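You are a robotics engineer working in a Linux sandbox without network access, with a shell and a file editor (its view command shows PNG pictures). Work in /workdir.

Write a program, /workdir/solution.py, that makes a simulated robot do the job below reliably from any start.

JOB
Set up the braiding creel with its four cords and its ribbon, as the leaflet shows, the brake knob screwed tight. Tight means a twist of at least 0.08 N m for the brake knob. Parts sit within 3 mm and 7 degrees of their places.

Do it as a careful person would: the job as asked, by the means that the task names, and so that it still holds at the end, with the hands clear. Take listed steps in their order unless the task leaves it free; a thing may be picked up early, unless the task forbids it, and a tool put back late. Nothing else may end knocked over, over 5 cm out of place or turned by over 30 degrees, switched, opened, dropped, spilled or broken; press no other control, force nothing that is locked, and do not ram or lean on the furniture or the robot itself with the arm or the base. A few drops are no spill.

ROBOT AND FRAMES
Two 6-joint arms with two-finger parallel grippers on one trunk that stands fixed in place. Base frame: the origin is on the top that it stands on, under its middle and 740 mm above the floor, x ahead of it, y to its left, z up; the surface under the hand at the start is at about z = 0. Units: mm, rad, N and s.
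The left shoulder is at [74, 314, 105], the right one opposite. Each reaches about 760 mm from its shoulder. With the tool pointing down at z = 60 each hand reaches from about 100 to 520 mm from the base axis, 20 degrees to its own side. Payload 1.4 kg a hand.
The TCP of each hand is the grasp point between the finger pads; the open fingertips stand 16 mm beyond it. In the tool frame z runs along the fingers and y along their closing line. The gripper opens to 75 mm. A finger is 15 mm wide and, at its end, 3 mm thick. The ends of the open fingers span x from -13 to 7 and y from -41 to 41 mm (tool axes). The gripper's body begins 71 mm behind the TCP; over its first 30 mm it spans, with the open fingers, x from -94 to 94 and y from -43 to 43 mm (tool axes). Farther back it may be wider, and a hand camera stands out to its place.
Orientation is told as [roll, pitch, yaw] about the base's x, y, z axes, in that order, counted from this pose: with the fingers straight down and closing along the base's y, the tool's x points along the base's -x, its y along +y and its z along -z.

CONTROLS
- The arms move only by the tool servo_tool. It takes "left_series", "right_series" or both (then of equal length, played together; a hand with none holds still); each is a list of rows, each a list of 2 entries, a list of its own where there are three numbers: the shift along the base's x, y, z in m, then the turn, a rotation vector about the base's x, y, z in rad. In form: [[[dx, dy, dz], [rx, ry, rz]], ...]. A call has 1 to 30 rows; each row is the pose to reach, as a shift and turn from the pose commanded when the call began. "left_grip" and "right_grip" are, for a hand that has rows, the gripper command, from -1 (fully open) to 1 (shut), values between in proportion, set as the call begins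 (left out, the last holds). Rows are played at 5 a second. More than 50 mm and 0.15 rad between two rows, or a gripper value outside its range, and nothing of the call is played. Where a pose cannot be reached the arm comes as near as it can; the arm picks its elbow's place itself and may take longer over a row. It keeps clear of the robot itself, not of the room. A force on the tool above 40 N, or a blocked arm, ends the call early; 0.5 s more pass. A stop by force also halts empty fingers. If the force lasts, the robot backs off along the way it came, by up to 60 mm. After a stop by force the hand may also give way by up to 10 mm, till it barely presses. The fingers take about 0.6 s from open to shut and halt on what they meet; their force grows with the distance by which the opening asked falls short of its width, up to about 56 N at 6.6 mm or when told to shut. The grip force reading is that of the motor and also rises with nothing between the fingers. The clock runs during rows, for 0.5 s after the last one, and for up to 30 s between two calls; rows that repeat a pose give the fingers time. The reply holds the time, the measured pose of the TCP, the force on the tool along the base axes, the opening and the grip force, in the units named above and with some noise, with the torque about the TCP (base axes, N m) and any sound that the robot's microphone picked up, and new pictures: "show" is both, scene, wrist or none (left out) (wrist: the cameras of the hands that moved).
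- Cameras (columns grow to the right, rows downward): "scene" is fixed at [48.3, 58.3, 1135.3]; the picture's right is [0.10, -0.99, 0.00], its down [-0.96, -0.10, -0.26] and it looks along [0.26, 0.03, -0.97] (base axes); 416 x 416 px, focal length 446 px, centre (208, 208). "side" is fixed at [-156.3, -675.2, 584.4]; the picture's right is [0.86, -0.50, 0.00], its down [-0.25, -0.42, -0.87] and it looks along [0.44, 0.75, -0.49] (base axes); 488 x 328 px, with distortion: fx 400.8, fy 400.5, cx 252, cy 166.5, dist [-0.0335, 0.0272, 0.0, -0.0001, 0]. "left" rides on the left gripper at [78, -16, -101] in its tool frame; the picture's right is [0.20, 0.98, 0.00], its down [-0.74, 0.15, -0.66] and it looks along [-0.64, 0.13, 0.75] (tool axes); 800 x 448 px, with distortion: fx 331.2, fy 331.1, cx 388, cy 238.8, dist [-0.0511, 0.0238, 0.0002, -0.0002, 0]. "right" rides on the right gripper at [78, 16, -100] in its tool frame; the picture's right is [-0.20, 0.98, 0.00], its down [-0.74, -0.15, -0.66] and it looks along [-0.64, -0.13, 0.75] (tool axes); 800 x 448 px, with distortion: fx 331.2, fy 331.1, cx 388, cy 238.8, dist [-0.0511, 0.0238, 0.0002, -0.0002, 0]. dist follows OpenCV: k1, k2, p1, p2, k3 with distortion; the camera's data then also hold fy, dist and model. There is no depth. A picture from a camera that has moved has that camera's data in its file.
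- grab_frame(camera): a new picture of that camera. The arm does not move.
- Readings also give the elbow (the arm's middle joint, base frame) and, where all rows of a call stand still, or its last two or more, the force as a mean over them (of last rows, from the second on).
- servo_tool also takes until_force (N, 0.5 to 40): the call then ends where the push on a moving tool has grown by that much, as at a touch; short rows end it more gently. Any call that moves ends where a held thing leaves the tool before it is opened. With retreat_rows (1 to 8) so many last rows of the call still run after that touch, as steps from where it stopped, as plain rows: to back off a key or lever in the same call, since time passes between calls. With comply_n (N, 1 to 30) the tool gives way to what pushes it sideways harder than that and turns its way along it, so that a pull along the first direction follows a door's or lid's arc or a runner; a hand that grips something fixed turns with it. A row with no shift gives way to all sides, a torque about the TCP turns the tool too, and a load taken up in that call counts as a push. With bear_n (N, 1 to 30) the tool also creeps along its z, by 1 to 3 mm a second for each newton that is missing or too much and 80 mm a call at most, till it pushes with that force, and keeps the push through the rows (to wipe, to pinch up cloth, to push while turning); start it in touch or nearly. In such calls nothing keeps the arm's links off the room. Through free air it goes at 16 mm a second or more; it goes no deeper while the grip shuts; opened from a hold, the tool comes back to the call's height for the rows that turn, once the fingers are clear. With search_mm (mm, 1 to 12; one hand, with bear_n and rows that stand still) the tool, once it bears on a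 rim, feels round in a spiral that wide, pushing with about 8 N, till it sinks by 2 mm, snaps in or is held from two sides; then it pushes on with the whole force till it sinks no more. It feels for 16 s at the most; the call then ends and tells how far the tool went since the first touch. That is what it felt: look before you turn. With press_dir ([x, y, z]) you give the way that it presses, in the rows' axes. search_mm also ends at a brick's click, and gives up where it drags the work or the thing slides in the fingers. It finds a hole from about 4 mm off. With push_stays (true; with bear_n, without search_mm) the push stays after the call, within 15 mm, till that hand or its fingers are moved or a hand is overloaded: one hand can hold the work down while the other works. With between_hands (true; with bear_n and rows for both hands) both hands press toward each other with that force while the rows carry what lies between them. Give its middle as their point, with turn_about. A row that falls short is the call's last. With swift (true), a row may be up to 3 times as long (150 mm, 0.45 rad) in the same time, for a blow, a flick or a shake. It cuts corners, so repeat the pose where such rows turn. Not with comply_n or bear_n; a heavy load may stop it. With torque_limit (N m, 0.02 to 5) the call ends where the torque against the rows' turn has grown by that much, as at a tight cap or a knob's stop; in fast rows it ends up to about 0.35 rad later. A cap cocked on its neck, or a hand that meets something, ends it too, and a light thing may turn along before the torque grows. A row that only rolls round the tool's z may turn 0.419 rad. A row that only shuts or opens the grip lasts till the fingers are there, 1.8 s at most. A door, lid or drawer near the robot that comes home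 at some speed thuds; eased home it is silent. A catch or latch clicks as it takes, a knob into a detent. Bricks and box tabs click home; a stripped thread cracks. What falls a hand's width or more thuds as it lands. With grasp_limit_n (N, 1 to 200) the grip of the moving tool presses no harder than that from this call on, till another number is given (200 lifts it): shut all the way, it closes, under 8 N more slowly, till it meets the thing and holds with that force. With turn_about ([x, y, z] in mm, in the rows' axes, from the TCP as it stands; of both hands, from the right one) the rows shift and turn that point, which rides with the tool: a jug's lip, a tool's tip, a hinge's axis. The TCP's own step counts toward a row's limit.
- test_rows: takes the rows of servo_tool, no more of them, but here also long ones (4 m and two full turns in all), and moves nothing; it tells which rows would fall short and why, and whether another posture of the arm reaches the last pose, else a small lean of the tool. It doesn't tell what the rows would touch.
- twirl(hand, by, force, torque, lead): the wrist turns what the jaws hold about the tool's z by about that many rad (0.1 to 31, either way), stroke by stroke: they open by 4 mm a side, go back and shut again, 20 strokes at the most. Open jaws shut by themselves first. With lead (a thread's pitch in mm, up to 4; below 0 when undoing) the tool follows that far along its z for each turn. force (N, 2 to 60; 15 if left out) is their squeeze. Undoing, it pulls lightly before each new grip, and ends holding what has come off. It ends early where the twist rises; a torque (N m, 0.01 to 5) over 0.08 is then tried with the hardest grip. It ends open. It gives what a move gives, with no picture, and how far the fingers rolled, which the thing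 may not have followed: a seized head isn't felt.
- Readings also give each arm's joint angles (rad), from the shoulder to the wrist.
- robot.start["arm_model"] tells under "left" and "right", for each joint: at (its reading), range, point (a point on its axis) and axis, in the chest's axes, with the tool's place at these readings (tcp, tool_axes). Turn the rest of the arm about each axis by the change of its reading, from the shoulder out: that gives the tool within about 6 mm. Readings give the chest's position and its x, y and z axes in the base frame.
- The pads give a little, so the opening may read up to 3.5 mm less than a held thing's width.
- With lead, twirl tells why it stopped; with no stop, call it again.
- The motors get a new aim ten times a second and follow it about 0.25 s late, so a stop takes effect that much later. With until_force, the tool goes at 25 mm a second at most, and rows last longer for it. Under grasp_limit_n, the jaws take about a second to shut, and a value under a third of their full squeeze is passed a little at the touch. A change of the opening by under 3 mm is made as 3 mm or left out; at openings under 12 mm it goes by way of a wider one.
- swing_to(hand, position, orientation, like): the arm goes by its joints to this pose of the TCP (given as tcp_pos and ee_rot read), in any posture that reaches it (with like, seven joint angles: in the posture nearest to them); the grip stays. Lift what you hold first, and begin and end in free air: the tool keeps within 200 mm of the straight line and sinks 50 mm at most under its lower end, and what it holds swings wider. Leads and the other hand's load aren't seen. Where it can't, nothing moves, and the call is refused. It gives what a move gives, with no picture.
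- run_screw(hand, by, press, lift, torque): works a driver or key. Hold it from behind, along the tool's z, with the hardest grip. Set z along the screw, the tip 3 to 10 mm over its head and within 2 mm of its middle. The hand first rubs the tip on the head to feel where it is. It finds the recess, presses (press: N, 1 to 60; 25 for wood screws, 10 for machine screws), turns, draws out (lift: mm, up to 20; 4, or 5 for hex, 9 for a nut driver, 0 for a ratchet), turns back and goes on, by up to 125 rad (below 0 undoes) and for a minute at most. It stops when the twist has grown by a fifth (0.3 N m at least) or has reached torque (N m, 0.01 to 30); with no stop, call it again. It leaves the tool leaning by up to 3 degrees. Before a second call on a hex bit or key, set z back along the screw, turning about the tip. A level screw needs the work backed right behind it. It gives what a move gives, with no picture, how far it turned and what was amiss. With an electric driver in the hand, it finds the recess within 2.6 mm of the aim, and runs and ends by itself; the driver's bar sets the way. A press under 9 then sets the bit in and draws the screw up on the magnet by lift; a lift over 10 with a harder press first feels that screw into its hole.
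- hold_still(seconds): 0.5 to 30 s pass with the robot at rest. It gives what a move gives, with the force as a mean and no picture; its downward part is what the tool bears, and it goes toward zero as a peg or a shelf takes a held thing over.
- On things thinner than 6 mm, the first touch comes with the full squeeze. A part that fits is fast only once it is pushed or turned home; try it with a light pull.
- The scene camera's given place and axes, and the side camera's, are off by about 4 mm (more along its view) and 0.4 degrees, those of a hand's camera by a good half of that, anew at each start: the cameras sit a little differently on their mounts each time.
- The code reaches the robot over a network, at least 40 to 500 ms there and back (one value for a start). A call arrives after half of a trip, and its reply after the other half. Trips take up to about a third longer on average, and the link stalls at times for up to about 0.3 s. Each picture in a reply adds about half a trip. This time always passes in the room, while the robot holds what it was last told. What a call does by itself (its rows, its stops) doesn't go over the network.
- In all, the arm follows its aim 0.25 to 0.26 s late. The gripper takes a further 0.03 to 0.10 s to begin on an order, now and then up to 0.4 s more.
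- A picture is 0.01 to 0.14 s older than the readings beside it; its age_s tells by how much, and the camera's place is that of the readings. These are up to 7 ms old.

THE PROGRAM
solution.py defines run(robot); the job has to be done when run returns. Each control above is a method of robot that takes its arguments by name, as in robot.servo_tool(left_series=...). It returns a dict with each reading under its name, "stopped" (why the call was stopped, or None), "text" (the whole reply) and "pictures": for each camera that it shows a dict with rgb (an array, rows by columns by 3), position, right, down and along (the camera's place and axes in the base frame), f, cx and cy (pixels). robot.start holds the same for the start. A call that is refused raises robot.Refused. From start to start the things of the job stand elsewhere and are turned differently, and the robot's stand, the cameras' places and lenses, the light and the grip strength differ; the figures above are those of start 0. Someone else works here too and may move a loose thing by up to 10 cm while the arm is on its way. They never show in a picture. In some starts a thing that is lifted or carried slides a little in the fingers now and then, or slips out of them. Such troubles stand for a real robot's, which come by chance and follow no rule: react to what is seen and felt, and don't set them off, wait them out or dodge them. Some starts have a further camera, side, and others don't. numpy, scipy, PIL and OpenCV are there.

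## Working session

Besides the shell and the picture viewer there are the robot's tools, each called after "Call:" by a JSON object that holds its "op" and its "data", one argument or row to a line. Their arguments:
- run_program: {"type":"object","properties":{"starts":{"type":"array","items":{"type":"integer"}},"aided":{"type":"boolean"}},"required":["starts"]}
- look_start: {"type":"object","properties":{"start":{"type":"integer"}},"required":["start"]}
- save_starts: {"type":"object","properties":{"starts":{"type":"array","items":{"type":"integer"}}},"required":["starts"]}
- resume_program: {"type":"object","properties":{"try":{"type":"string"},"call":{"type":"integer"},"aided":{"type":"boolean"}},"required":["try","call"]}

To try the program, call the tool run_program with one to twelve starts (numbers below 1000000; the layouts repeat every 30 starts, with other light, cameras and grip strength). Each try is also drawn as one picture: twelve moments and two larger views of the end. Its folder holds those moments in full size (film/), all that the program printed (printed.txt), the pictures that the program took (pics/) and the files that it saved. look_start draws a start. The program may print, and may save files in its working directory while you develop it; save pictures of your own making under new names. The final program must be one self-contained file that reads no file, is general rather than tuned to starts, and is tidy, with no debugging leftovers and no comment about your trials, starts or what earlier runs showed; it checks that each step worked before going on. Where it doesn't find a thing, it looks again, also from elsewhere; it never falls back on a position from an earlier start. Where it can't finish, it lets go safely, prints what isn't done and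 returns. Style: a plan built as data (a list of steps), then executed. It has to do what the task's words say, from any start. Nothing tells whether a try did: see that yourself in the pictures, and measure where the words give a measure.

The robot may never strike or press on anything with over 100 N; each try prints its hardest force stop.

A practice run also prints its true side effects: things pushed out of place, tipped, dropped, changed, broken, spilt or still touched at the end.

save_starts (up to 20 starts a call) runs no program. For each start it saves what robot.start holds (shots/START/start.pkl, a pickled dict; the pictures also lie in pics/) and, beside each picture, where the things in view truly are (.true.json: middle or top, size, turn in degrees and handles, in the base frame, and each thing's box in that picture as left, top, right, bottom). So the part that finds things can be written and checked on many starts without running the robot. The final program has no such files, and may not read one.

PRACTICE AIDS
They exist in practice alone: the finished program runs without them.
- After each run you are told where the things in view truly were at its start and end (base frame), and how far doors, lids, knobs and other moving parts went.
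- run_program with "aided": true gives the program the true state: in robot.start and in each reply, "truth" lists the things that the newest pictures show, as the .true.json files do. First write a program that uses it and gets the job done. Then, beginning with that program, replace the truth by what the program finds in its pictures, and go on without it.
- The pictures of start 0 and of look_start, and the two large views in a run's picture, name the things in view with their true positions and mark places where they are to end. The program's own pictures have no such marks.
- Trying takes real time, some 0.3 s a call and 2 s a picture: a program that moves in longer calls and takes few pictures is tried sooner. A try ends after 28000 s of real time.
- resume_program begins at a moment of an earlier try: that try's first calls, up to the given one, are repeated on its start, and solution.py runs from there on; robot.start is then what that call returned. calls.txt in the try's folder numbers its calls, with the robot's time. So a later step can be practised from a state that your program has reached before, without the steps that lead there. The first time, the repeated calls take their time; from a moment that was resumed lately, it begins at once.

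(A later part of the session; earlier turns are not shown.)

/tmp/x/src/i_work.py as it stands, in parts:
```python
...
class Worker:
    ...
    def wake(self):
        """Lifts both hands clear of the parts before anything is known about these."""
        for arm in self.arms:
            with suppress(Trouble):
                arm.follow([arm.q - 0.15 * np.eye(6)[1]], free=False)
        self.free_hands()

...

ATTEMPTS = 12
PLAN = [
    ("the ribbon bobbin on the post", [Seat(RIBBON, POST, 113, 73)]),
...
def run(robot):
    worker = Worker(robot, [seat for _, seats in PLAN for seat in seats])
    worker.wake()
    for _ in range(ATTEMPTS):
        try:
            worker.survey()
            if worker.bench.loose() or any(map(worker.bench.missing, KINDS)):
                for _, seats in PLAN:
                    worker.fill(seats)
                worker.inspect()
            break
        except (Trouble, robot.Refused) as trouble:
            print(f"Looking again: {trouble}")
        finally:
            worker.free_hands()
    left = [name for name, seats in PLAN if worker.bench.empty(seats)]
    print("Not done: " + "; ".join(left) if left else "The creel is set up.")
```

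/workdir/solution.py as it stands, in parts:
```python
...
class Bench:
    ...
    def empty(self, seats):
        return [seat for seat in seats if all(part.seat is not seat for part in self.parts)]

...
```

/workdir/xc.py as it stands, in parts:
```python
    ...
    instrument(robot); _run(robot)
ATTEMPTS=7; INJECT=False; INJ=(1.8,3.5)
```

```bash
cd /workdir; grep "^=====" runs/058_start464/dev.txt | grep -v "torque grew" | cut -c1-130; tail -n1 runs/058_start464/dev.txt; grep -B14 "TROUBLE.*did not stay" runs/058_start464/dev.txt | cut -c1-170
```

```text
===== survey #39 56s leaflet [191. -99.  -0.]
===== #39 ribbon bobbin L t24 p56 r-14/-3 c2.2 [ -95 -399    9]>[ 0 15 73] seat 1s
===== #64 brake disc R t0 p38 r50/4 c3.9 [  48 -442    9]>[  -5 -205    9] 3s
===== TROUBLE #75 the right arm was stopped: stopped in row 4 (right hand): the held thing left the tool; the commanded pose is no
===== TROUBLE #78 the brake disc has left the fingers
===== survey #114 51s leaflet [191. -99.  -0.]
===== #114 brake disc R t0 p38 r43/4 c3.9 [  51 -442    9]>[  -5 -205    9] 3s
===== TROUBLE #117 the brake disc is not where it was
===== survey #153 56s leaflet [191. -99.  -0.]
===== #153 brake disc R t8 p38 r37/-2 c3.9 [ -37 -401    9]>[ -65 -205    9] 3s
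===== TROUBLE #164 the right arm was stopped: stopped in row 16 (right hand): the held thing left the tool; the commanded pose is 
===== TROUBLE #167 the brake disc has left the fingers
===== survey #203 48s leaflet [191. -99.  -0.]
===== #203 brake disc L t8 p38 r-5/-2 c0.4 [ -46 -243    9]>[ 0 15 91] seat 0s
===== #226 brake knob R t24 p32 r10/-6 c3.1 [  28 -369    9]>[  -5 -160    9] 2s
===== #245 brake knob L t8 p32 r-6/-2 c0.0 [  -6 -163    9]>[  0  15 102] seat 0s
===== TROUBLE #258 the left arm was stopped: stopped in row 11 (left hand): the held thing left the tool; the commanded pose is no
===== TROUBLE #261 the brake knob has left the fingers
===== survey #321 62s leaflet [191. -99.  -0.]
===== #321 brake knob L t143 p32 r-70/32 c7.2 [  58 -127   31]>[ -74 -155   31] 25s
===== TROUBLE #336 the brake knob did not stay where it was put
===== survey #416 76s leaflet [191. -99.  -0.]
===== #416 brake knob L t8 p32 r-6/-2 c0.0 [ -86 -140    9]>[  0  15 102] seat 0s
===== #496 brake knob L t8 p32 r-2/-2 c0.0 [  0  15 102]>[  0  15 102] seat 0s
===== #509 spindle L t8 p10 r-1/-6 c0.0 [179 253   0]>[112 -12  17] seat 1s
===== #539 spindle L t8 p10 r-5/3 c0.1 [169 303   0]>[66 40 17] seat 0s
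===== #565 spindle L t110 p10 r31/-53 c8.3 [  93 -118   24]>[ -53 -139   24] 44s
===== #579 spindle R t-60 p10 r2/54 c7.7 [ -52 -138   24]>[-125 -160    9] 3s
===== #598 spindle L t8 p10 r25/0 c0.1 [-129 -162    9]>[-66  40  17] seat 0s
===== #621 cord bobbin L t0 p44 r-29/1 c0.1 [-45 139   9]>[ -65 -160    9] 2s
===== #636 spindle L t-110 p10 r17/70 c9.9 [  0 117  24]>[  76 -148   24] 39s
===== TROUBLE #650 the spindle did not stay where it was put
===== survey #686 48s leaflet [191. -99.  -0.]
===== #686 spindle R t-60 p10 r21/66 c6.9 [  81 -158   24]>[  -5 -115    9] 4s
===== #704 spindle L t8 p10 r3/6 c0.0 [  -6 -115    9]>[-112  -12   17] seat 0s
===== #726 cord bobbin L t16 p44 r-1/-6 c0.2 [ -67 -160    9]>[112 -12  43] seat 2s
===== #751 cord bobbin L t8 p44 r3/3 c0.0 [ 53 303   9]>[66 40 43] seat 1s
===== TROUBLE #761 the left arm was stopped: stopped in row 6 (left hand): the held thing left the tool; the commanded pose is now
===== TROUBLE #764 the cord bobbin has left the fingers
cpu 562 s, 765 calls
 look l #329  [ 0.1  0.3 -0.4 -0.6  0.4  1.5] 386/433 held 30/66 [  57.6 -127.7   31.3]err [-1.3  1.3  0.8] tilt 180/180
  locate brake knob 0.86 [ 0.2 -0.8  1.8 16.1  6.3  0. ] [  57.8 -128.6   33.1] err [-1.2  0.6  2.6] tilt 180/179
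  locate brake knob 0.86 [ 0.2 -0.8  1.8 17.3  5.9  0. ] [  57.8 -128.5   33.1] err [-1.2  0.7  2.6] tilt 180/179
  locate brake knob 0.86 [ 0.2 -0.8  2.1 31.1 10.5 -0. ] [  57.8 -128.6   33.4] err [-1.3  0.8  2.9] tilt 180/178
  regard [  57.8 -128.6   33.3] err [-1.2  0.6  2.8] tilt 180/179
 look l #332  [0.3 0.4 0.9 8.9 5.6 1. ] 424/529 held 58/91 [ -73.8 -152.    47.9]err [-2.1  1.1  0.6] tilt 107/108
  locate brake knob 0.73 [ 1.7 -0.6 -0.4 17.  27.9  4.3] [ -72.1 -152.7   47.5] err [-0.4  0.6 -0.1] tilt 107/110
  locate brake knob 0.72 [ 1.4 -0.5 -0.3 13.4 11.8 17.4] [ -72.4 -152.6   47.6] err [-0.6  0.8  0.1] tilt 107/109
  locate brake knob 0.75 [ 2.1 -0.8 -0.4 31.3 43.7 19.7] [ -71.7 -152.8   47.5] err [-0.   0.6 -0.4] tilt 107/111
  regard [ -72.1 -152.8   47.5] err [-0.4  0.5 -0.1] tilt 107/110
     #333 miss [ 0.  -0.6  1.8 -8.7  2.  -2. ] F [1.0, -0.2, -0.2] M [-0.01, 0.02, 0.02] w 31.1 26.9 [ -73.8 -155.5   30.8]
     #334 grip F [1.2, -0.6, -0.2] M [-0.01, 0.05, 0.0] w 48.1 0.1 [ -72.9 -156.6   31.4]
 look l #336  [-0.1 -0.1  0.8  1.9  4.2 -1.5] 420/518 
  locate brake knob 0.11 [ 0.1  6.2  0.   0.   0.  29. ] [ -74.1 -148.5   24.7] err [ 22.1 -12.4   4.7] tilt 0/90
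===== TROUBLE #336 the brake knob did not stay where it was put
--
 look l #643  [ 0.5 -0.2  0.5 -1.4  1.6 -1.3] 156/188 held 9/25 [ -0.6 116.3  22.7]err [ 1.  -2.1 -1.1] tilt 97/96
  locate spindle 0.67 [  0.1   0.4  -0.2  12.5 -42.5 -14.2] [ -0.5 116.8  22.5] err [ 1.2 -1.  -3.1] tilt 97/99
  locate spindle 0.63 [ -0.3   0.2  -0.3   6.5 -19.1 -12.7] [ -0.9 116.5  22.3] err [ 0.7 -1.3 -2.2] tilt 97/98
  locate spindle 0.68 [  0.1  -0.5   0.9  20.3 -67.4 -26.5] [ -0.5 115.9  23.6] err [ 1.3 -1.3 -3.1] tilt 97/100
  regard [ -0.7 117.   22.3] err [ 1.  -0.7 -3.3] tilt 97/99
 look l #646  [-1.7  1.2  1.1 -5.9 -3.  -2.5] 321/371 held 20/24 [  73.9 -149.6   45.9]err [ 0.7  0.6 -2. ] tilt 94/97
  locate spindle 0.69 [-0.2 -0.6  0.8 -2.6  5.  -2.2] [  73.7 -150.2   46.6] err [ 0.4  0.1 -1. ] tilt 94/96
  locate spindle 0.67 [-0.1 -0.5  0.7 -0.8  1.9 -1.8] [  73.7 -150.1   46.6] err [ 0.5  0.2 -1.2] tilt 94/97
  locate spindle 0.70 [-0.2 -1.1  2.6  3.7 -5.  -6. ] [  73.7 -150.7   48.4] err [ 0.4 -0.2  0.3] tilt 94/97
  regard [  73.7 -150.2   46.6] err [ 0.5  0.1 -1. ] tilt 94/96
     #647 miss [ 1.7 -2.5  2.5 -9.4 -4.3 -1.8] F [0.2, 0.6, 1.1] M [-0.01, 0.05, -0.03] w 8.7 36.2 [  78.2 -150.2   24.4]
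     #648 grip F [0.0, -1.0, 0.3] M [-0.03, -0.01, -0.04] w 25.8 0.1 [  78.  -149.8   23.5]
 look l #650  [-0.6  0.1 -0.6  0.3 -1.8  0.3] 330/385 
  locate spindle 0.33 [ 0.5 -4.2 -0.   0.1 -0.2 37.4] [  77.  -151.8   23.9] err [-2.3  3.  -0.2] tilt 97/97
===== TROUBLE #650 the spindle did not stay where it was put
```

```bash
cd /workdir && python - <<'EOF'
p='src/i_work.py'; s=open(p).read()
s=s.replace("ATTEMPTS = 12\n","PATIENCE = 9        # the work is given up after that many failures with no further part fitted\n")
s=s.replace("""    worker.wake()
    for _ in range(ATTEMPTS):
""","""    worker.wake()
    failures = Counter()
    while PATIENCE not in failures.values():
""")
s=s.replace("""            print(f"Looking again: {trouble}")
""","""            print(f"Looking again: {trouble}")
            failures[len(worker.bench.empty(worker.bench.seats))] += 1
""")
open(p,'w').write(s)
EOF
sed -i 's/^ATTEMPTS=7;/PATIENCE=5;/' xc.py; tail -32 src/i_work.py; ./build.sh dev xc.py && cp solution.py /tmp/sol_059.py && tar czf bak/src_059.tgz src
```

```text
# ---------------------------------------------------------------- the job

PATIENCE = 9        # the work is given up after that many failures with no further part fitted
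PLAN = [
    ("the ribbon bobbin on the post", [Seat(RIBBON, POST, 113, 73)]),
    ("the brake disc on the post", [Seat(DISC, POST, 113, 91)]),
    ("the brake knob screwed tight", [Seat(KNOB, POST, 113, 102.3)]),
    ("the four spindles in their holes", [Seat(SPINDLE, at, PLATE_TOP, 17) for at in HOLES]),
    ("the four cord bobbins on the spindles", [Seat(BOBBIN, at, 101, 43) for at in HOLES]),
    ("the comb in its slot", [Seat(COMB, SLOT, RAIL_TOP, 33)]),
]


def run(robot):
    worker = Worker(robot, [seat for _, seats in PLAN for seat in seats])
    worker.wake()
    failures = Counter()
    while PATIENCE not in failures.values():
        try:
            worker.survey()
            if worker.bench.loose() or any(map(worker.bench.missing, KINDS)):
                for _, seats in PLAN:
                    worker.fill(seats)
                worker.inspect()
            break
        except (Trouble, robot.Refused) as trouble:
            print(f"Looking again: {trouble}")
            failures[len(worker.bench.empty(worker.bench.seats))] += 1
        finally:
            worker.free_hands()
    left = [name for name, seats in PLAN if worker.bench.empty(seats)]
    print("Not done: " + "; ".join(left) if left else "The creel is set up.")
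1972 solution.py
```

Call:
{"op": "run_program", "data": {
  "starts": [470,471,472,473,474,484],
  "aided": true
}}

```text
start 470: the program ran to its end; ended at 1363 s after 514 calls; force stops 0; side effects: none; picture: runs/059_start470/film.png
truly, at the start (base frame, mm): creel base middle [340.0, 110.0, 61.0], turned 0.0 degrees; creel spindle middle [437.0, 381.0, 51.0], turned -12.0 degrees; cord bobbin middle [427.0, 436.0, 34.0], turned 167.0 degrees; creel spindle middle [355.0, 11.0, 51.0], turned 138.0 degrees; cord bobbin middle [220.0, 302.0, 34.0], turned 144.0 degrees; creel spindle middle [495.0, 367.0, 51.0], turned 134.0 degrees; cord bobbin middle [211.0, 219.0, 34.0], turned -79.0 degrees; creel spindle middle [530.0, 270.0, 10.0], turned 95.0 degrees; cord bobbin middle [295.0, 250.0, 34.0], turned -90.0 degrees; ribbon bobbin middle [355.0, -341.0, 18.0], turned 12.0 degrees; brake disc middle [294.0, -204.0, 15.0], turned -137.0 degrees; guide comb middle [410.0, -225.0, 36.0], turned -90.0 degrees; brake knob middle [429.0, -363.0, 20.0], turned 177.0 degrees; blue work board middle [340.0, 50.0, 13.0], turned -90.0 degrees; leaflet middle [615.0, 50.0, 133.0], turned -90.0 degrees; napkin middle [275.0, 613.0, 19.0], its own corners [[280.0, 726.0, 1.0], [317.0, 634.0, 1.0], [235.0, 519.0, 1.0], [190.0, 672.0, 1.0]], 33% lying open
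truly, at the end (base frame, mm): creel base middle [340.0, 110.0, 61.0], turned 0.0 degrees; creel spindle middle [406.0, 150.0, 59.0], turned -61.0 degrees; cord bobbin middle [452.0, 97.0, 68.0], turned 111.0 degrees; creel spindle middle [452.0, 98.0, 59.0], turned 156.0 degrees; cord bobbin middle [227.0, 99.0, 68.0], turned 87.0 degrees; creel spindle middle [274.0, 150.0, 59.0], turned 89.0 degrees; cord bobbin middle [274.0, 150.0, 68.0], turned -126.0 degrees; creel spindle middle [228.0, 99.0, 59.0], turned -109.0 degrees; cord bobbin middle [406.0, 150.0, 68.0], turned -87.0 degrees; ribbon bobbin middle [340.0, 126.0, 82.0], turned 110.0 degrees; brake disc middle [339.0, 126.0, 97.0], turned -79.0 degrees; guide comb middle [339.0, 57.0, 60.0], turned -180.0 degrees; brake knob middle [340.0, 125.0, 113.0], turned -90.0 degrees; napkin middle [275.0, 613.0, 19.0], its own corners [[280.0, 726.0, 1.0], [317.0, 634.0, 1.0], [235.0, 519.0, 1.0], [190.0, 672.0, 1.0]], 33% lying open
Looking again: the cord bobbin is not where it was
The creel is set up.

start 471: the program ran to its end; ended at 1328 s after 553 calls; force stops 0; side effects: none; picture: runs/059_start471/film.png
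truly, at the start (base frame, mm): creel base middle [390.0, 110.0, 61.0], turned 0.0 degrees; creel spindle middle [526.0, 475.0, 51.0], turned -13.0 degrees; cord bobbin middle [573.0, 367.0, 25.0], turned -97.0 degrees; creel spindle middle [435.0, 210.0, 51.0], turned 2.0 degrees; cord bobbin middle [415.0, 409.0, 34.0], turned -115.0 degrees; creel spindle middle [565.0, 426.0, 42.0], turned -30.0 degrees; cord bobbin middle [325.0, 367.0, 34.0], turned 133.0 degrees; creel spindle middle [435.0, -77.0, 51.0], turned -130.0 degrees; cord bobbin middle [345.0, 250.0, 34.0], turned -90.0 degrees; ribbon bobbin middle [494.0, -359.0, 18.0], turned 2.0 degrees; brake disc middle [299.0, -305.0, 15.0], turned -44.0 degrees; guide comb middle [460.0, -225.0, 36.0], turned -90.0 degrees; brake knob middle [301.0, -235.0, 20.0], turned -5.0 degrees; blue work board middle [390.0, 50.0, 13.0], turned -90.0 degrees; napkin middle [325.0, 613.0, 19.0], its own corners [[330.0, 726.0, 1.0], [367.0, 634.0, 1.0], [285.0, 519.0, 1.0], [240.0, 672.0, 1.0]], 33% lying open; leaflet middle [673.0, 38.0, 133.0], turned -88.0 degrees
truly, at the end (base frame, mm): creel base middle [389.0, 110.0, 61.0], turned 0.0 degrees; creel spindle middle [277.0, 99.0, 59.0], turned -66.0 degrees; cord bobbin middle [277.0, 98.0, 68.0], turned -157.0 degrees; creel spindle middle [502.0, 98.0, 59.0], turned -47.0 degrees; cord bobbin middle [455.0, 151.0, 68.0], turned -146.0 degrees; creel spindle middle [455.0, 151.0, 59.0], turned -60.0 degrees; cord bobbin middle [323.0, 152.0, 68.0], turned 95.0 degrees; creel spindle middle [323.0, 151.0, 59.0], turned -105.0 degrees; cord bobbin middle [501.0, 98.0, 68.0], turned -123.0 degrees; ribbon bobbin middle [390.0, 126.0, 82.0], turned 102.0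 degrees; brake disc middle [389.0, 125.0, 97.0], turned 21.0 degrees; guide comb middle [390.0, 57.0, 60.0], turned 180.0 degrees; brake knob middle [389.0, 125.0, 113.0], turned 41.0 degrees; napkin middle [325.0, 613.0, 19.0], its own corners [[330.0, 726.0, 1.0], [367.0, 634.0, 1.0], [285.0, 519.0, 1.0], [240.0, 672.0, 1.0]], 33% lying open
Looking again: the right arm was stopped: stopped in row 5 (right hand): the held thing left the tool; the commanded pose is now the measured one
Looking again: the cord bobbin binds
The creel is set up.

start 472: the program ran to its end; ended at 1439 s after 591 calls; force stops 0; side effects: none; picture: runs/059_start472/film.png
truly, at the start (base frame, mm): creel base middle [390.0, 160.0, 61.0], turned 0.0 degrees; creel spindle middle [484.0, 493.0, 51.0], turned 60.0 degrees; cord bobbin middle [572.0, 460.0, 29.0], turned -70.0 degrees; creel spindle middle [459.0, 57.0, 51.0], turned -2.0 degrees; cord bobbin middle [423.0, 533.0, 34.0], turned -91.0 degrees; creel spindle middle [579.0, 352.0, 10.0], turned -86.0 degrees; cord bobbin middle [357.0, 462.0, 34.0], turned 166.0 degrees; creel spindle middle [322.0, 38.0, 51.0], turned -123.0 degrees; cord bobbin middle [345.0, 300.0, 34.0], turned -90.0 degrees; ribbon bobbin middle [402.0, -339.0, 18.0], turned -104.0 degrees; brake disc middle [313.0, -240.0, 15.0], turned 28.0 degrees; guide comb middle [460.0, -175.0, 36.0], turned -90.0 degrees; brake knob middle [529.0, -224.0, 20.0], turned -1.0 degrees; napkin middle [325.0, 663.0, 19.0], its own corners [[330.0, 776.0, 1.0], [367.0, 684.0, 1.0], [285.0, 569.0, 1.0], [240.0, 722.0, 1.0]], 33% lying open; blue work board middle [390.0, 100.0, 13.0], turned -90.0 degrees
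truly, at the end (base frame, mm): creel base middle [389.0, 160.0, 61.0], turned 0.0 degrees; creel spindle middle [324.0, 200.0, 59.0], turned 25.0 degrees; cord bobbin middle [276.0, 148.0, 68.0], turned -129.0 degrees; creel spindle middle [502.0, 148.0, 59.0], turned 23.0 degrees; cord bobbin middle [456.0, 199.0, 68.0], turned -134.0 degrees; creel spindle middle [277.0, 148.0, 59.0], turned 28.0 degrees; cord bobbin middle [324.0, 199.0, 68.0], turned 120.0 degrees; creel spindle middle [456.0, 200.0, 59.0], turned -79.0 degrees; cord bobbin middle [502.0, 147.0, 68.0], turned -138.0 degrees; ribbon bobbin middle [389.0, 175.0, 82.0], turned -54.0 degrees; brake disc middle [388.0, 175.0, 97.0], turned 94.0 degrees; guide comb middle [389.0, 107.0, 60.0], turned -180.0 degrees; brake knob middle [389.0, 175.0, 113.0], turned 47.0 degrees; napkin middle [325.0, 663.0, 19.0], its own corners [[330.0, 776.0, 1.0], [367.0, 684.0, 1.0], [285.0, 569.0, 1.0], [240.0, 722.0, 1.0]], 33% lying open
Looking again: the brake disc is not where it was
The creel is set up.

start 473: the program ran to its end; ended at 1229 s after 535 calls; force stops 0; side effects: none; picture: runs/059_start473/film.png
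truly, at the start (base frame, mm): creel base middle [390.0, 160.0, 61.0], turned 0.0 degrees; creel spindle middle [539.0, 392.0, 51.0], turned -106.0 degrees; cord bobbin middle [508.0, 499.0, 34.0], turned 51.0 degrees; creel spindle middle [542.0, 57.0, 51.0], turned -88.0 degrees; cord bobbin middle [281.0, 366.0, 34.0], turned -153.0 degrees; creel spindle middle [462.0, 425.0, 51.0], turned 160.0 degrees; cord bobbin middle [368.0, 431.0, 34.0], turned -127.0 degrees; creel spindle middle [477.0, 45.0, 51.0], turned -127.0 degrees; cord bobbin middle [372.0, 299.0, 34.0], turned -158.0 degrees; ribbon bobbin middle [323.0, -283.0, 18.0], turned 77.0 degrees; brake disc middle [504.0, -297.0, 15.0], turned 35.0 degrees; guide comb middle [460.0, -175.0, 36.0], turned -90.0 degrees; brake knob middle [501.0, -235.0, 20.0], turned -121.0 degrees; napkin middle [325.0, 663.0, 19.0], its own corners [[330.0, 776.0, 1.0], [367.0, 684.0, 1.0], [285.0, 569.0, 1.0], [240.0, 722.0, 1.0]], 33% lying open; blue work board middle [390.0, 100.0, 13.0], turned -90.0 degrees
truly, at the end (base frame, mm): creel base middle [390.0, 160.0, 61.0], turned 0.0 degrees; creel spindle middle [323.0, 201.0, 59.0], turned -122.0 degrees; cord bobbin middle [277.0, 148.0, 68.0], turned -14.0 degrees; cord bobbin middle [455.0, 200.0, 68.0], turned 177.0 degrees; creel spindle middle [502.0, 148.0, 59.0], turned 134.0 degrees; cord bobbin middle [503.0, 149.0, 68.0], turned 170.0 degrees; creel spindle middle [455.0, 200.0, 59.0], turned -118.0 degrees; cord bobbin middle [322.0, 201.0, 68.0], turned -167.0 degrees; ribbon bobbin middle [391.0, 175.0, 82.0], turned 154.0 degrees; brake disc middle [390.0, 176.0, 97.0], turned 104.0 degrees; guide comb middle [389.0, 107.0, 60.0], turned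 -180.0 degrees; brake knob middle [390.0, 175.0, 113.0], turned -10.0 degrees; napkin middle [325.0, 663.0, 19.0], its own corners [[330.0, 776.0, 1.0], [367.0, 684.0, 1.0], [285.0, 569.0, 1.0], [240.0, 722.0, 1.0]], 33% lying open
Looking again: the cord bobbin is not where it was
Looking again: a part has left its place
The creel is set up.

start 474: the program ran to its end; ended at 1246 s after 545 calls; force stops 0; side effects: none; picture: runs/059_start474/film.png
truly, at the start (base frame, mm): creel base middle [340.0, 160.0, 61.0], turned 0.0 degrees; creel spindle middle [488.0, 479.0, 51.0], turned -28.0 degrees; cord bobbin middle [517.0, 391.0, 30.0], turned 22.0 degrees; creel spindle middle [472.0, 55.0, 51.0], turned 67.0 degrees; cord bobbin middle [378.0, 489.0, 34.0], turned -10.0 degrees; creel spindle middle [406.0, 432.0, 51.0], turned 132.0 degrees; cord bobbin middle [266.0, 434.0, 34.0], turned 121.0 degrees; creel spindle middle [526.0, 315.0, 15.0], turned 95.0 degrees; cord bobbin middle [334.0, 26.0, 34.0], turned 104.0 degrees; ribbon bobbin middle [429.0, -321.0, 18.0], turned -78.0 degrees; brake disc middle [250.0, -325.0, 15.0], turned -111.0 degrees; guide comb middle [410.0, -175.0, 36.0], turned -90.0 degrees; brake knob middle [324.0, -151.0, 20.0], turned 3.0 degrees; napkin middle [275.0, 663.0, 19.0], its own corners [[280.0, 776.0, 1.0], [317.0, 684.0, 1.0], [235.0, 569.0, 1.0], [190.0, 722.0, 1.0]], 33% lying open; blue work board middle [340.0, 100.0, 13.0], turned -90.0 degrees; leaflet middle [625.0, 86.0, 133.0], turned -92.0 degrees
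truly, at the end (base frame, mm): creel base middle [340.0, 160.0, 61.0], turned 0.0 degrees; creel spindle middle [274.0, 201.0, 59.0], turned -84.0 degrees; cord bobbin middle [229.0, 149.0, 68.0], turned -41.0 degrees; creel spindle middle [406.0, 200.0, 59.0], turned 90.0 degrees; cord bobbin middle [452.0, 148.0, 68.0], turned -57.0 degrees; creel spindle middle [452.0, 148.0, 59.0], turned 100.0 degrees; cord bobbin middle [405.0, 200.0, 68.0], turned 74.0 degrees; creel spindle middle [228.0, 148.0, 59.0], turned -137.0 degrees; cord bobbin middle [273.0, 201.0, 68.0], turned 125.0 degrees; ribbon bobbin middle [340.0, 176.0, 82.0], turned -18.0 degrees; brake disc middle [341.0, 175.0, 97.0], turned -60.0 degrees; guide comb middle [341.0, 107.0, 60.0], turned 180.0 degrees; brake knob middle [340.0, 175.0, 113.0], turned 32.0 degrees; napkin middle [275.0, 663.0, 19.0], its own corners [[280.0, 776.0, 1.0], [317.0, 684.0, 1.0], [235.0, 569.0, 1.0], [190.0, 722.0, 1.0]], 33% lying open; blue work board middle [340.0, 100.0, 13.0], turned -90.0 degrees
Looking again: the ribbon bobbin is not where it was
The creel is set up.

start 484: the program ran to its end; ended at 1679 s after 623 calls; force stops 0; side effects: none; picture: runs/059_start484/film.png
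truly, at the start (base frame, mm): creel base middle [390.0, 110.0, 61.0], turned 0.0 degrees; creel spindle middle [516.0, 337.0, 52.0], turned 79.0 degrees; cord bobbin middle [573.0, 356.0, 25.0], turned -70.0 degrees; creel spindle middle [419.0, 192.0, 32.0], turned -39.0 degrees; cord bobbin middle [302.0, 359.0, 34.0], turned 90.0 degrees; creel spindle middle [558.0, 427.0, 42.0], turned -170.0 degrees; cord bobbin middle [278.0, 219.0, 34.0], turned -176.0 degrees; creel spindle middle [500.0, 250.0, 52.0], turned -90.0 degrees; cord bobbin middle [356.0, 270.0, 34.0], turned -172.0 degrees; ribbon bobbin middle [465.0, -334.0, 18.0], turned 97.0 degrees; brake disc middle [331.0, -328.0, 15.0], turned 76.0 degrees; guide comb middle [460.0, -225.0, 36.0], turned -90.0 degrees; brake knob middle [301.0, -185.0, 20.0], turned -61.0 degrees; blue work board middle [390.0, 50.0, 13.0], turned -90.0 degrees; napkin middle [325.0, 613.0, 19.0], its own corners [[330.0, 726.0, 1.0], [367.0, 634.0, 1.0], [285.0, 519.0, 1.0], [240.0, 672.0, 1.0]], 33% lying open; leaflet middle [671.0, 71.0, 133.0], turned -92.0 degrees
truly, at the end (base frame, mm): creel base middle [389.0, 110.0, 61.0], turned 0.0 degrees; creel spindle middle [278.0, 97.0, 59.0], turned 114.0 degrees; cord bobbin middle [278.0, 98.0, 68.0], turned -114.0 degrees; creel spindle middle [323.0, 149.0, 59.0], turned -44.0 degrees; cord bobbin middle [501.0, 98.0, 68.0], turned 39.0 degrees; creel spindle middle [501.0, 98.0, 59.0], turned 150.0 degrees; cord bobbin middle [322.0, 149.0, 68.0], turned -174.0 degrees; creel spindle middle [455.0, 150.0, 59.0], turned -67.0 degrees; cord bobbin middle [454.0, 150.0, 68.0], turned 176.0 degrees; ribbon bobbin middle [389.0, 123.0, 82.0], turned 91.0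 degrees; brake disc middle [390.0, 125.0, 97.0], turned 163.0 degrees; guide comb middle [389.0, 57.0, 60.0], turned 180.0 degrees; brake knob middle [389.0, 125.0, 113.0], turned -24.0 degrees; napkin middle [325.0, 613.0, 19.0], its own corners [[330.0, 726.0, 1.0], [367.0, 634.0, 1.0], [285.0, 519.0, 1.0], [240.0, 672.0, 1.0]], 33% lying open
Looking again: the spindle is not where it was
Looking again: the cord bobbin binds
The creel is set up.
```

```bash
cd /workdir; grep -B8 -A30 "TROUBLE.*left its place" runs/059_start473/dev.txt | cut -c1-260; grep -h "seated.*comb" runs/05[6789]*/dev.txt | cut -c1-220
```

```text
=== entered #494 comb calls 10 inject [0. 0. 0.]
     #495 miss [ 0.  -0.7  1.2 -0.6 -5.7  3.6] F [-1.0, -0.1, 4.3] M [-0.06, 0.13, -0.04] w 7.4 42.2 [  0.2 -52.6  33. ]
     #496 grip F [0.8, 0.2, 0.4] M [0.0, 0.0, 0.0] w 24.4 0.1 [  0.  -52.1  33.6]
 look r #498  [-0.2  0.2  0.3  0.3  1.4  1.5] 381/526 
 look l #503  [ 0.6 -0.3 -0.1  0.3  2.9 -0.9] 215/242 
 look l #505  [-0.7  0.8  1.4  0.1  4.4 -4.4] 295/325 
 look l #507  [ 0.2 -1.5  0.6  2.9  1.5  0.6] 301/333 
  seated bobbin 116/264 e knob 175/233 e disc 168/192 bobbin 177/321 bobbin 74/238 bobbin 253/330 pindle 17/31 pindle 10/17 pindle 14/30 pindle 27/36 comb 438/607 bobbin 128/180
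===== TROUBLE #507 a part has left its place
 look l #510  [-1.2 -0.8  1.  -1.9 -4.2  1. ] 437/482 
 look l #512  [-0.7  0.3  0.3  0.1 -2.2 -1.6] 339/381 
 look l #514  [ 0.5 -1.  -0.9  1.2  2.3  1.1] 343/369 
 look l #516  [ 0.1  0.3 -0.2  0.3 -0.4  0.2] 477/522 
 look l #518  [ 0.3 -0.1  0.4  0.7  1.8  0.1] 391/427 
 look l #520  [-0.1  0.4  0.2 -0.3  0.7  0.6] 297/309 
 look r #523  [-0.5  0.1 -0.4 -1.9  2.9 -1.3] 422/457 
 look r #525  [-1.9 -0.2 -0.3  1.4 -7.5 -1.2] 322/358 
 look r #527  [-0.7 -0.7 -0.4  4.9 -0.1 -2.7] 338/369 
 look r #529  [ 0.3 -0.4 -0.7 -1.8  1.9  1.5] 387/418 
 look r #531  [ 0.1  0.4  0.4 -1.9  0.1 -0.7] 332/354 
 look r #533  [-0.6  0.4 -0.5  0.3  2.2 -0.2] 210/218 
  seated bobbin 365/426 e knob 223/308 e disc 246/269 bobbin 318/534 bobbin 407/606 bobbin 383/594 pindle 31/73 pindle 35/69 pindle 33/77 pindle 29/64 comb 553/955 bobbin 416/592
===== survey #535 7s leaflet [178. -60.  -0.]
cpu 164 s, 535 calls
  seated comb 315/629 bobbin 226/273 e knob 139/222 e disc 108/196 bobbin 172/388 bobbin 124/317 bobbin 35/100 bobbin 116/240 pindle 3/13 pindle 13/31 pindle 12/35 pindle 0/0
  seated bobbin 236/271 e knob 207/238 e disc 114/201 bobbin 104/293 bobbin 230/420 bobbin 171/318 pindle 23/33 pindle 18/33 pindle 21/32 pindle 18/42 comb 420/640 bobbin 181/299
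  seated bobbin 184/274 e knob 183/231 e disc 135/195 pindle 19/40 pindle 20/30 pindle 10/27 comb 359/546 bobbin 138/199 bobbin 258/343 bobbin 213/314 bobbin 137/292 pindle 9/14
  seated comb 383/598 bobbin 121/269 e knob 162/232 e disc 116/198 bobbin 147/250 bobbin 290/461 bobbin 131/340 pindle 20/35 pindle 14/43 pindle 20/32 pindle 0/0 bobbin 98/201
  seated bobbin 131/266 e knob 178/231 e disc 92/187 bobbin 171/288 bobbin 147/312 pindle 19/30 pindle 7/16 pindle 16/34 pindle 4/15 comb 389/610 bobbin 135/279 bobbin 92/158
  seated bobbin 95/265 e disc 68/192 comb 298/601 e knob 133/226 bobbin 98/240 bobbin 188/256 bobbin 287/390 pindle 24/32 pindle 19/32 pindle 11/23 bobbin 90/168 pindle 3/7
  seated bobbin 122/279 e disc 106/201 e knob 181/239 bobbin 310/428 pindle 26/49 pindle 23/43 pindle 10/20 pindle 14/18 comb 349/607 bobbin 238/314 bobbin 164/384 bobbin 263/383
  seated bobbin 143/264 comb 344/567 e knob 173/223 e disc 127/184 bobbin 84/168 bobbin 246/366 bobbin 159/247 bobbin 205/275 pindle 6/13 pindle 10/25 pindle 21/31 pindle 0/0
  seated bobbin 110/284 e knob 163/242 e disc 131/206 bobbin 299/469 pindle 19/32 pindle 17/44 pindle 20/38 pindle 0/0 bobbin 208/360 bobbin 141/236 bobbin 125/217 comb 409/581
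  seated comb 344/576 bobbin 133/264 e knob 161/226 e disc 99/184 bobbin 173/260 bobbin 154/247 bobbin 246/382 bobbin 133/300 pindle 7/16 pindle 8/24 pindle 16/31 pindle 17/43
  seated comb 374/626 bobbin 230/263 e knob 159/224 e disc 140/189 bobbin 117/247 bobbin 154/239 bobbin 260/448 bobbin 263/360 pindle 15/34 pindle 20/30 pindle 22/44 pindle 6/13
  seated comb 384/582 bobbin 243/267 e knob 180/229 e disc 156/190 bobbin 230/317 bobbin 243/330 bobbin 183/258 pindle 12/28 pindle 29/39 pindle 16/34 bobbin 116/181 pindle 0/0
  seated comb 352/614 bobbin 140/269 e knob 184/229 e disc 70/191 bobbin 163/216 bobbin 195/350 bobbin 120/279 bobbin 123/191 pindle 18/39 pindle 9/21 pindle 24/33 pindle 4/8
  seated bobbin 123/260 e disc 165/188 comb 367/619 e knob 150/220 bobbin 89/198 bobbin 205/355 bobbin 290/440 bobbin 203/304 pindle 12/33 pindle 17/42 pindle 12/28 pindle 4/13
  seated bobbin 150/268 e disc 138/201 bobbin 155/297 pindle 10/28 pindle 9/21 pindle 21/34 pindle 24/46 e knob 178/226 comb 293/514 bobbin 251/436 bobbin 89/210 bobbin 149/303
  seated comb 260/514 bobbin 195/276 e knob 180/241 e disc 138/201 bobbin 108/154 bobbin 191/427 bobbin 103/180 bobbin 200/274 pindle 21/33 pindle 2/5 pindle 16/42 pindle 1/1
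  seated comb 301/512 bobbin 236/261 e disc 167/180 bobbin 158/300 bobbin 185/261 bobbin 258/368 bobbin 126/232 pindle 11/19 pindle 6/14 pindle 11/26 pindle 22/34 e knob 176/219
  seated bobbin 131/264 e knob 178/230 e disc 94/192 bobbin 249/340 bobbin 188/295 bobbin 278/409 pindle 14/28 pindle 18/42 pindle 28/42 pindle 12/30 comb 352/600 bobbin 178/312
  seated bobbin 110/261 e disc 177/191 e knob 178/226 pindle 20/39 pindle 21/38 pindle 11/26 pindle 0/0 comb 397/580 bobbin 145/340 bobbin 241/336 bobbin 169/242 bobbin 112/195
  seated bobbin 144/264 comb 313/644 e knob 178/226 e disc 105/184 bobbin 133/267 bobbin 229/350 bobbin 129/252 pindle 15/27 pindle 18/40 pindle 26/38 bobbin 129/286 pindle 24/36
  seated bobbin 116/264 e knob 175/233 e disc 168/192 bobbin 177/321 bobbin 74/238 bobbin 253/330 pindle 17/31 pindle 10/17 pindle 14/30 pindle 27/36 comb 438/607 bobbin 128/180
  seated bobbin 365/426 e knob 223/308 e disc 246/269 bobbin 318/534 bobbin 407/606 bobbin 383/594 pindle 31/73 pindle 35/69 pindle 33/77 pindle 29/64 comb 553/955 bobbin 416/592
  seated comb 387/619 bobbin 121/261 e knob 169/219 e disc 106/188 bobbin 145/234 bobbin 325/450 bobbin 139/284 pindle 21/41 pindle 23/32 pindle 15/30 bobbin 128/266 pindle 9/17
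  seated bobbin 229/267 e knob 167/230 e disc 110/191 bobbin 237/423 pindle 14/37 pindle 8/20 pindle 19/29 pindle 12/19 comb 451/642 bobbin 157/266 bobbin 144/284 bobbin 112/227
```

```bash
cd /workdir; echo; ls v | head -40; echo; cat runs/05[6789]*/dev.txt | grep -o "^  #[0-9]* [a-z_]*: .*" | sed 's/^  #[0-9]* //; s/[0-9.-]\+/N/g' | cut -c1-200 | sort | uniq -c | sort -rn | head -20
```

```text
a.png
a.txt
b.png
b.txt
ba.pkl
c1.txt
c2.txt
carries_028_start35.pkl
carries_028_start37.pkl
carries_028_start39.pkl
carries_028_start43.pkl
carries_028_start47.pkl
carries_028_start52.pkl
found_023_start37.pkl
found_023_start39.pkl
found_023_start43.pkl
found_023_start44.pkl
found_023_start45.pkl
found_023_start47.pkl
found_023_start50.pkl
found_023_start52.pkl
found_023_start54.pkl
found_023_start63.pkl
ik_043_start152.pkl
ik_043_start156.pkl
lag.pkl
looks_016.pkl
looks_019.pkl
looks_023_start37.pkl
looks_023_start39.pkl
looks_023_start43.pkl
looks_023_start44.pkl
looks_023_start45.pkl
looks_023_start47.pkl
looks_023_start50.pkl
looks_023_start52.pkl
looks_023_start54.pkl
looks_023_start63.pkl
m1.png
m1.txt

     48 servo_tool: stopped in row N (left hand): the torque grew by the amount asked; the commanded pose is now the measured one stopped in row N (left hand): the torque grew by the amount asked; the command
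      6 servo_tool: stopped in row N (left hand): the held thing left the tool; the commanded pose is now the measured one stopped in row N (left hand): the held thing left the tool; the commanded pose is now
      5 servo_tool: stopped in row N (right hand): the held thing left the tool; the commanded pose is now the measured one stopped in row N (right hand): the held thing left the tool; the commanded pose is n
      2 servo_tool: heard: thud | stopped in row N (left hand): the held thing left the tool; the commanded pose is now the measured one stopped in row N (left hand): the held thing left the tool; the command
```

```bash
cd /workdir && grep -h -A3 "torque grew" runs/059*/dev.txt | grep "miss" | cut -c1-170; python raw.py 059_start474 2>&1 | tail -2; cat raw.py; ls runs/059_start474/pics | head -20
```

```text
     #205 miss [  -3.8    1.5    1.9    2.4    1.2 1384. ] F [0.6, 1.3, 0.1] M [-0.13, 0.07, -0.17] w 31.5 20.8 
     #218 miss [  -4.3    0.4   -0.3   -0.6   -3.9 1608.3] F [0.9, 0.2, 1.9] M [-0.13, 0.08, -0.2] w 31.2 27.6 
     #247 miss [  -6.3    1.6    1.8   -0.1    2.5 1325.8] F [1.1, -0.3, -0.9] M [-0.06, 0.11, -0.18] w 31.7 19.3 
     #262 miss [  -5.4   -0.9   -0.1    2.4   -3.9 1607.8] F [0.0, -1.3, 0.9] M [0.21, -0.17, -0.2] w 31.2 23.8 
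     #272 miss [  -4.5   -1.1    0.6    2.3    3.2 1313. ] F [0.7, -0.7, -0.4] M [-0.04, 0.01, -0.04] w 31.4 21.3 
     #286 miss [  -2.2   -1.3   -0.2   -4.2   -1.4 1678. ] F [-0.1, -0.6, 0.6] M [0.03, -0.01, -0.11] w 31.2 25.6 
     #220 miss [  -4.5   -1.9    2.1   -7.7    1.6 1481.7] F [0.7, 1.8, 0.5] M [-0.12, 0.09, -0.17] w 31.4 19.9 
     #234 miss [  -4.1   -2.1    0.1    2.4   -3.  1558.4] F [-0.2, -1.3, 0.2] M [0.25, -0.12, -0.2] w 31.1 24.8 
     #243 miss [  -4.9   -2.2   -0.    -3.5    3.5 1426. ] F [-0.6, -0.5, -1.1] M [0.06, -0.08, -0.15] w 31.1 19.7 
     #257 miss [  -2.6   -0.2   -0.5   -5.     1.6 1627.1] F [1.1, 1.1, 0.1] M [-0.14, 0.09, -0.19] w 31.3 24.9 
     #209 miss [  -3.3    1.7    1.1    3.7    5.9 1190.4] F [0.4, 1.2, 0.3] M [-0.07, 0.1, -0.16] w 31.2 20.3 
     #225 miss [  -1.5    0.1   -0.1  -10.2   -3.6 1609. ] F [1.0, 2.0, -0.2] M [-0.21, 0.19, -0.17] w 31.2 25.6 
                     ~~~~~~~~^^^
IndexError: list index out of range
# usage: raw.py RUN n1,n2 [k] [cols] [cx cy] : the plain pictures of those calls, turned upright
import sys
from replay import *
R=Replay(sys.argv[1]); k=float(sys.argv[3]) if len(sys.argv)>3 else 1; ims=[]
cx,cy=(int(sys.argv[5]),int(sys.argv[6])) if len(sys.argv)>6 else (388,250)
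for n in map(int,sys.argv[2].split(',')):
    for cam,p in R.get(n)['pictures'].items():
        im=p['rgb'][...,::-1]; h,w=im.shape[:2]
        if k>1: im=cv2.resize(im[max(int(cy-h/k/2),0):int(cy+h/k/2),max(int(cx-w/k/2),0):int(cx+w/k/2)],None,fx=k,fy=k,interpolation=cv2.INTER_CUBIC)
        im=np.ascontiguousarray(im[::-1,::-1]); cv2.putText(im,str(n),(4,16),0,.5,(0,255,255),1); ims.append(im)
mont(ims,'v/a.png',int(sys.argv[4]) if len(sys.argv)>4 else 2)
000_left.json
000_left.png
000_right.json
000_right.png
000_scene.json
000_scene.png
000_side.json
000_side.png
011_left.json
011_left.png
013_left.json
013_left.png
016_left.json
016_left.png
018_left.json
018_left.png
021_left.json
021_left.png
023_left.json
023_left.png
```

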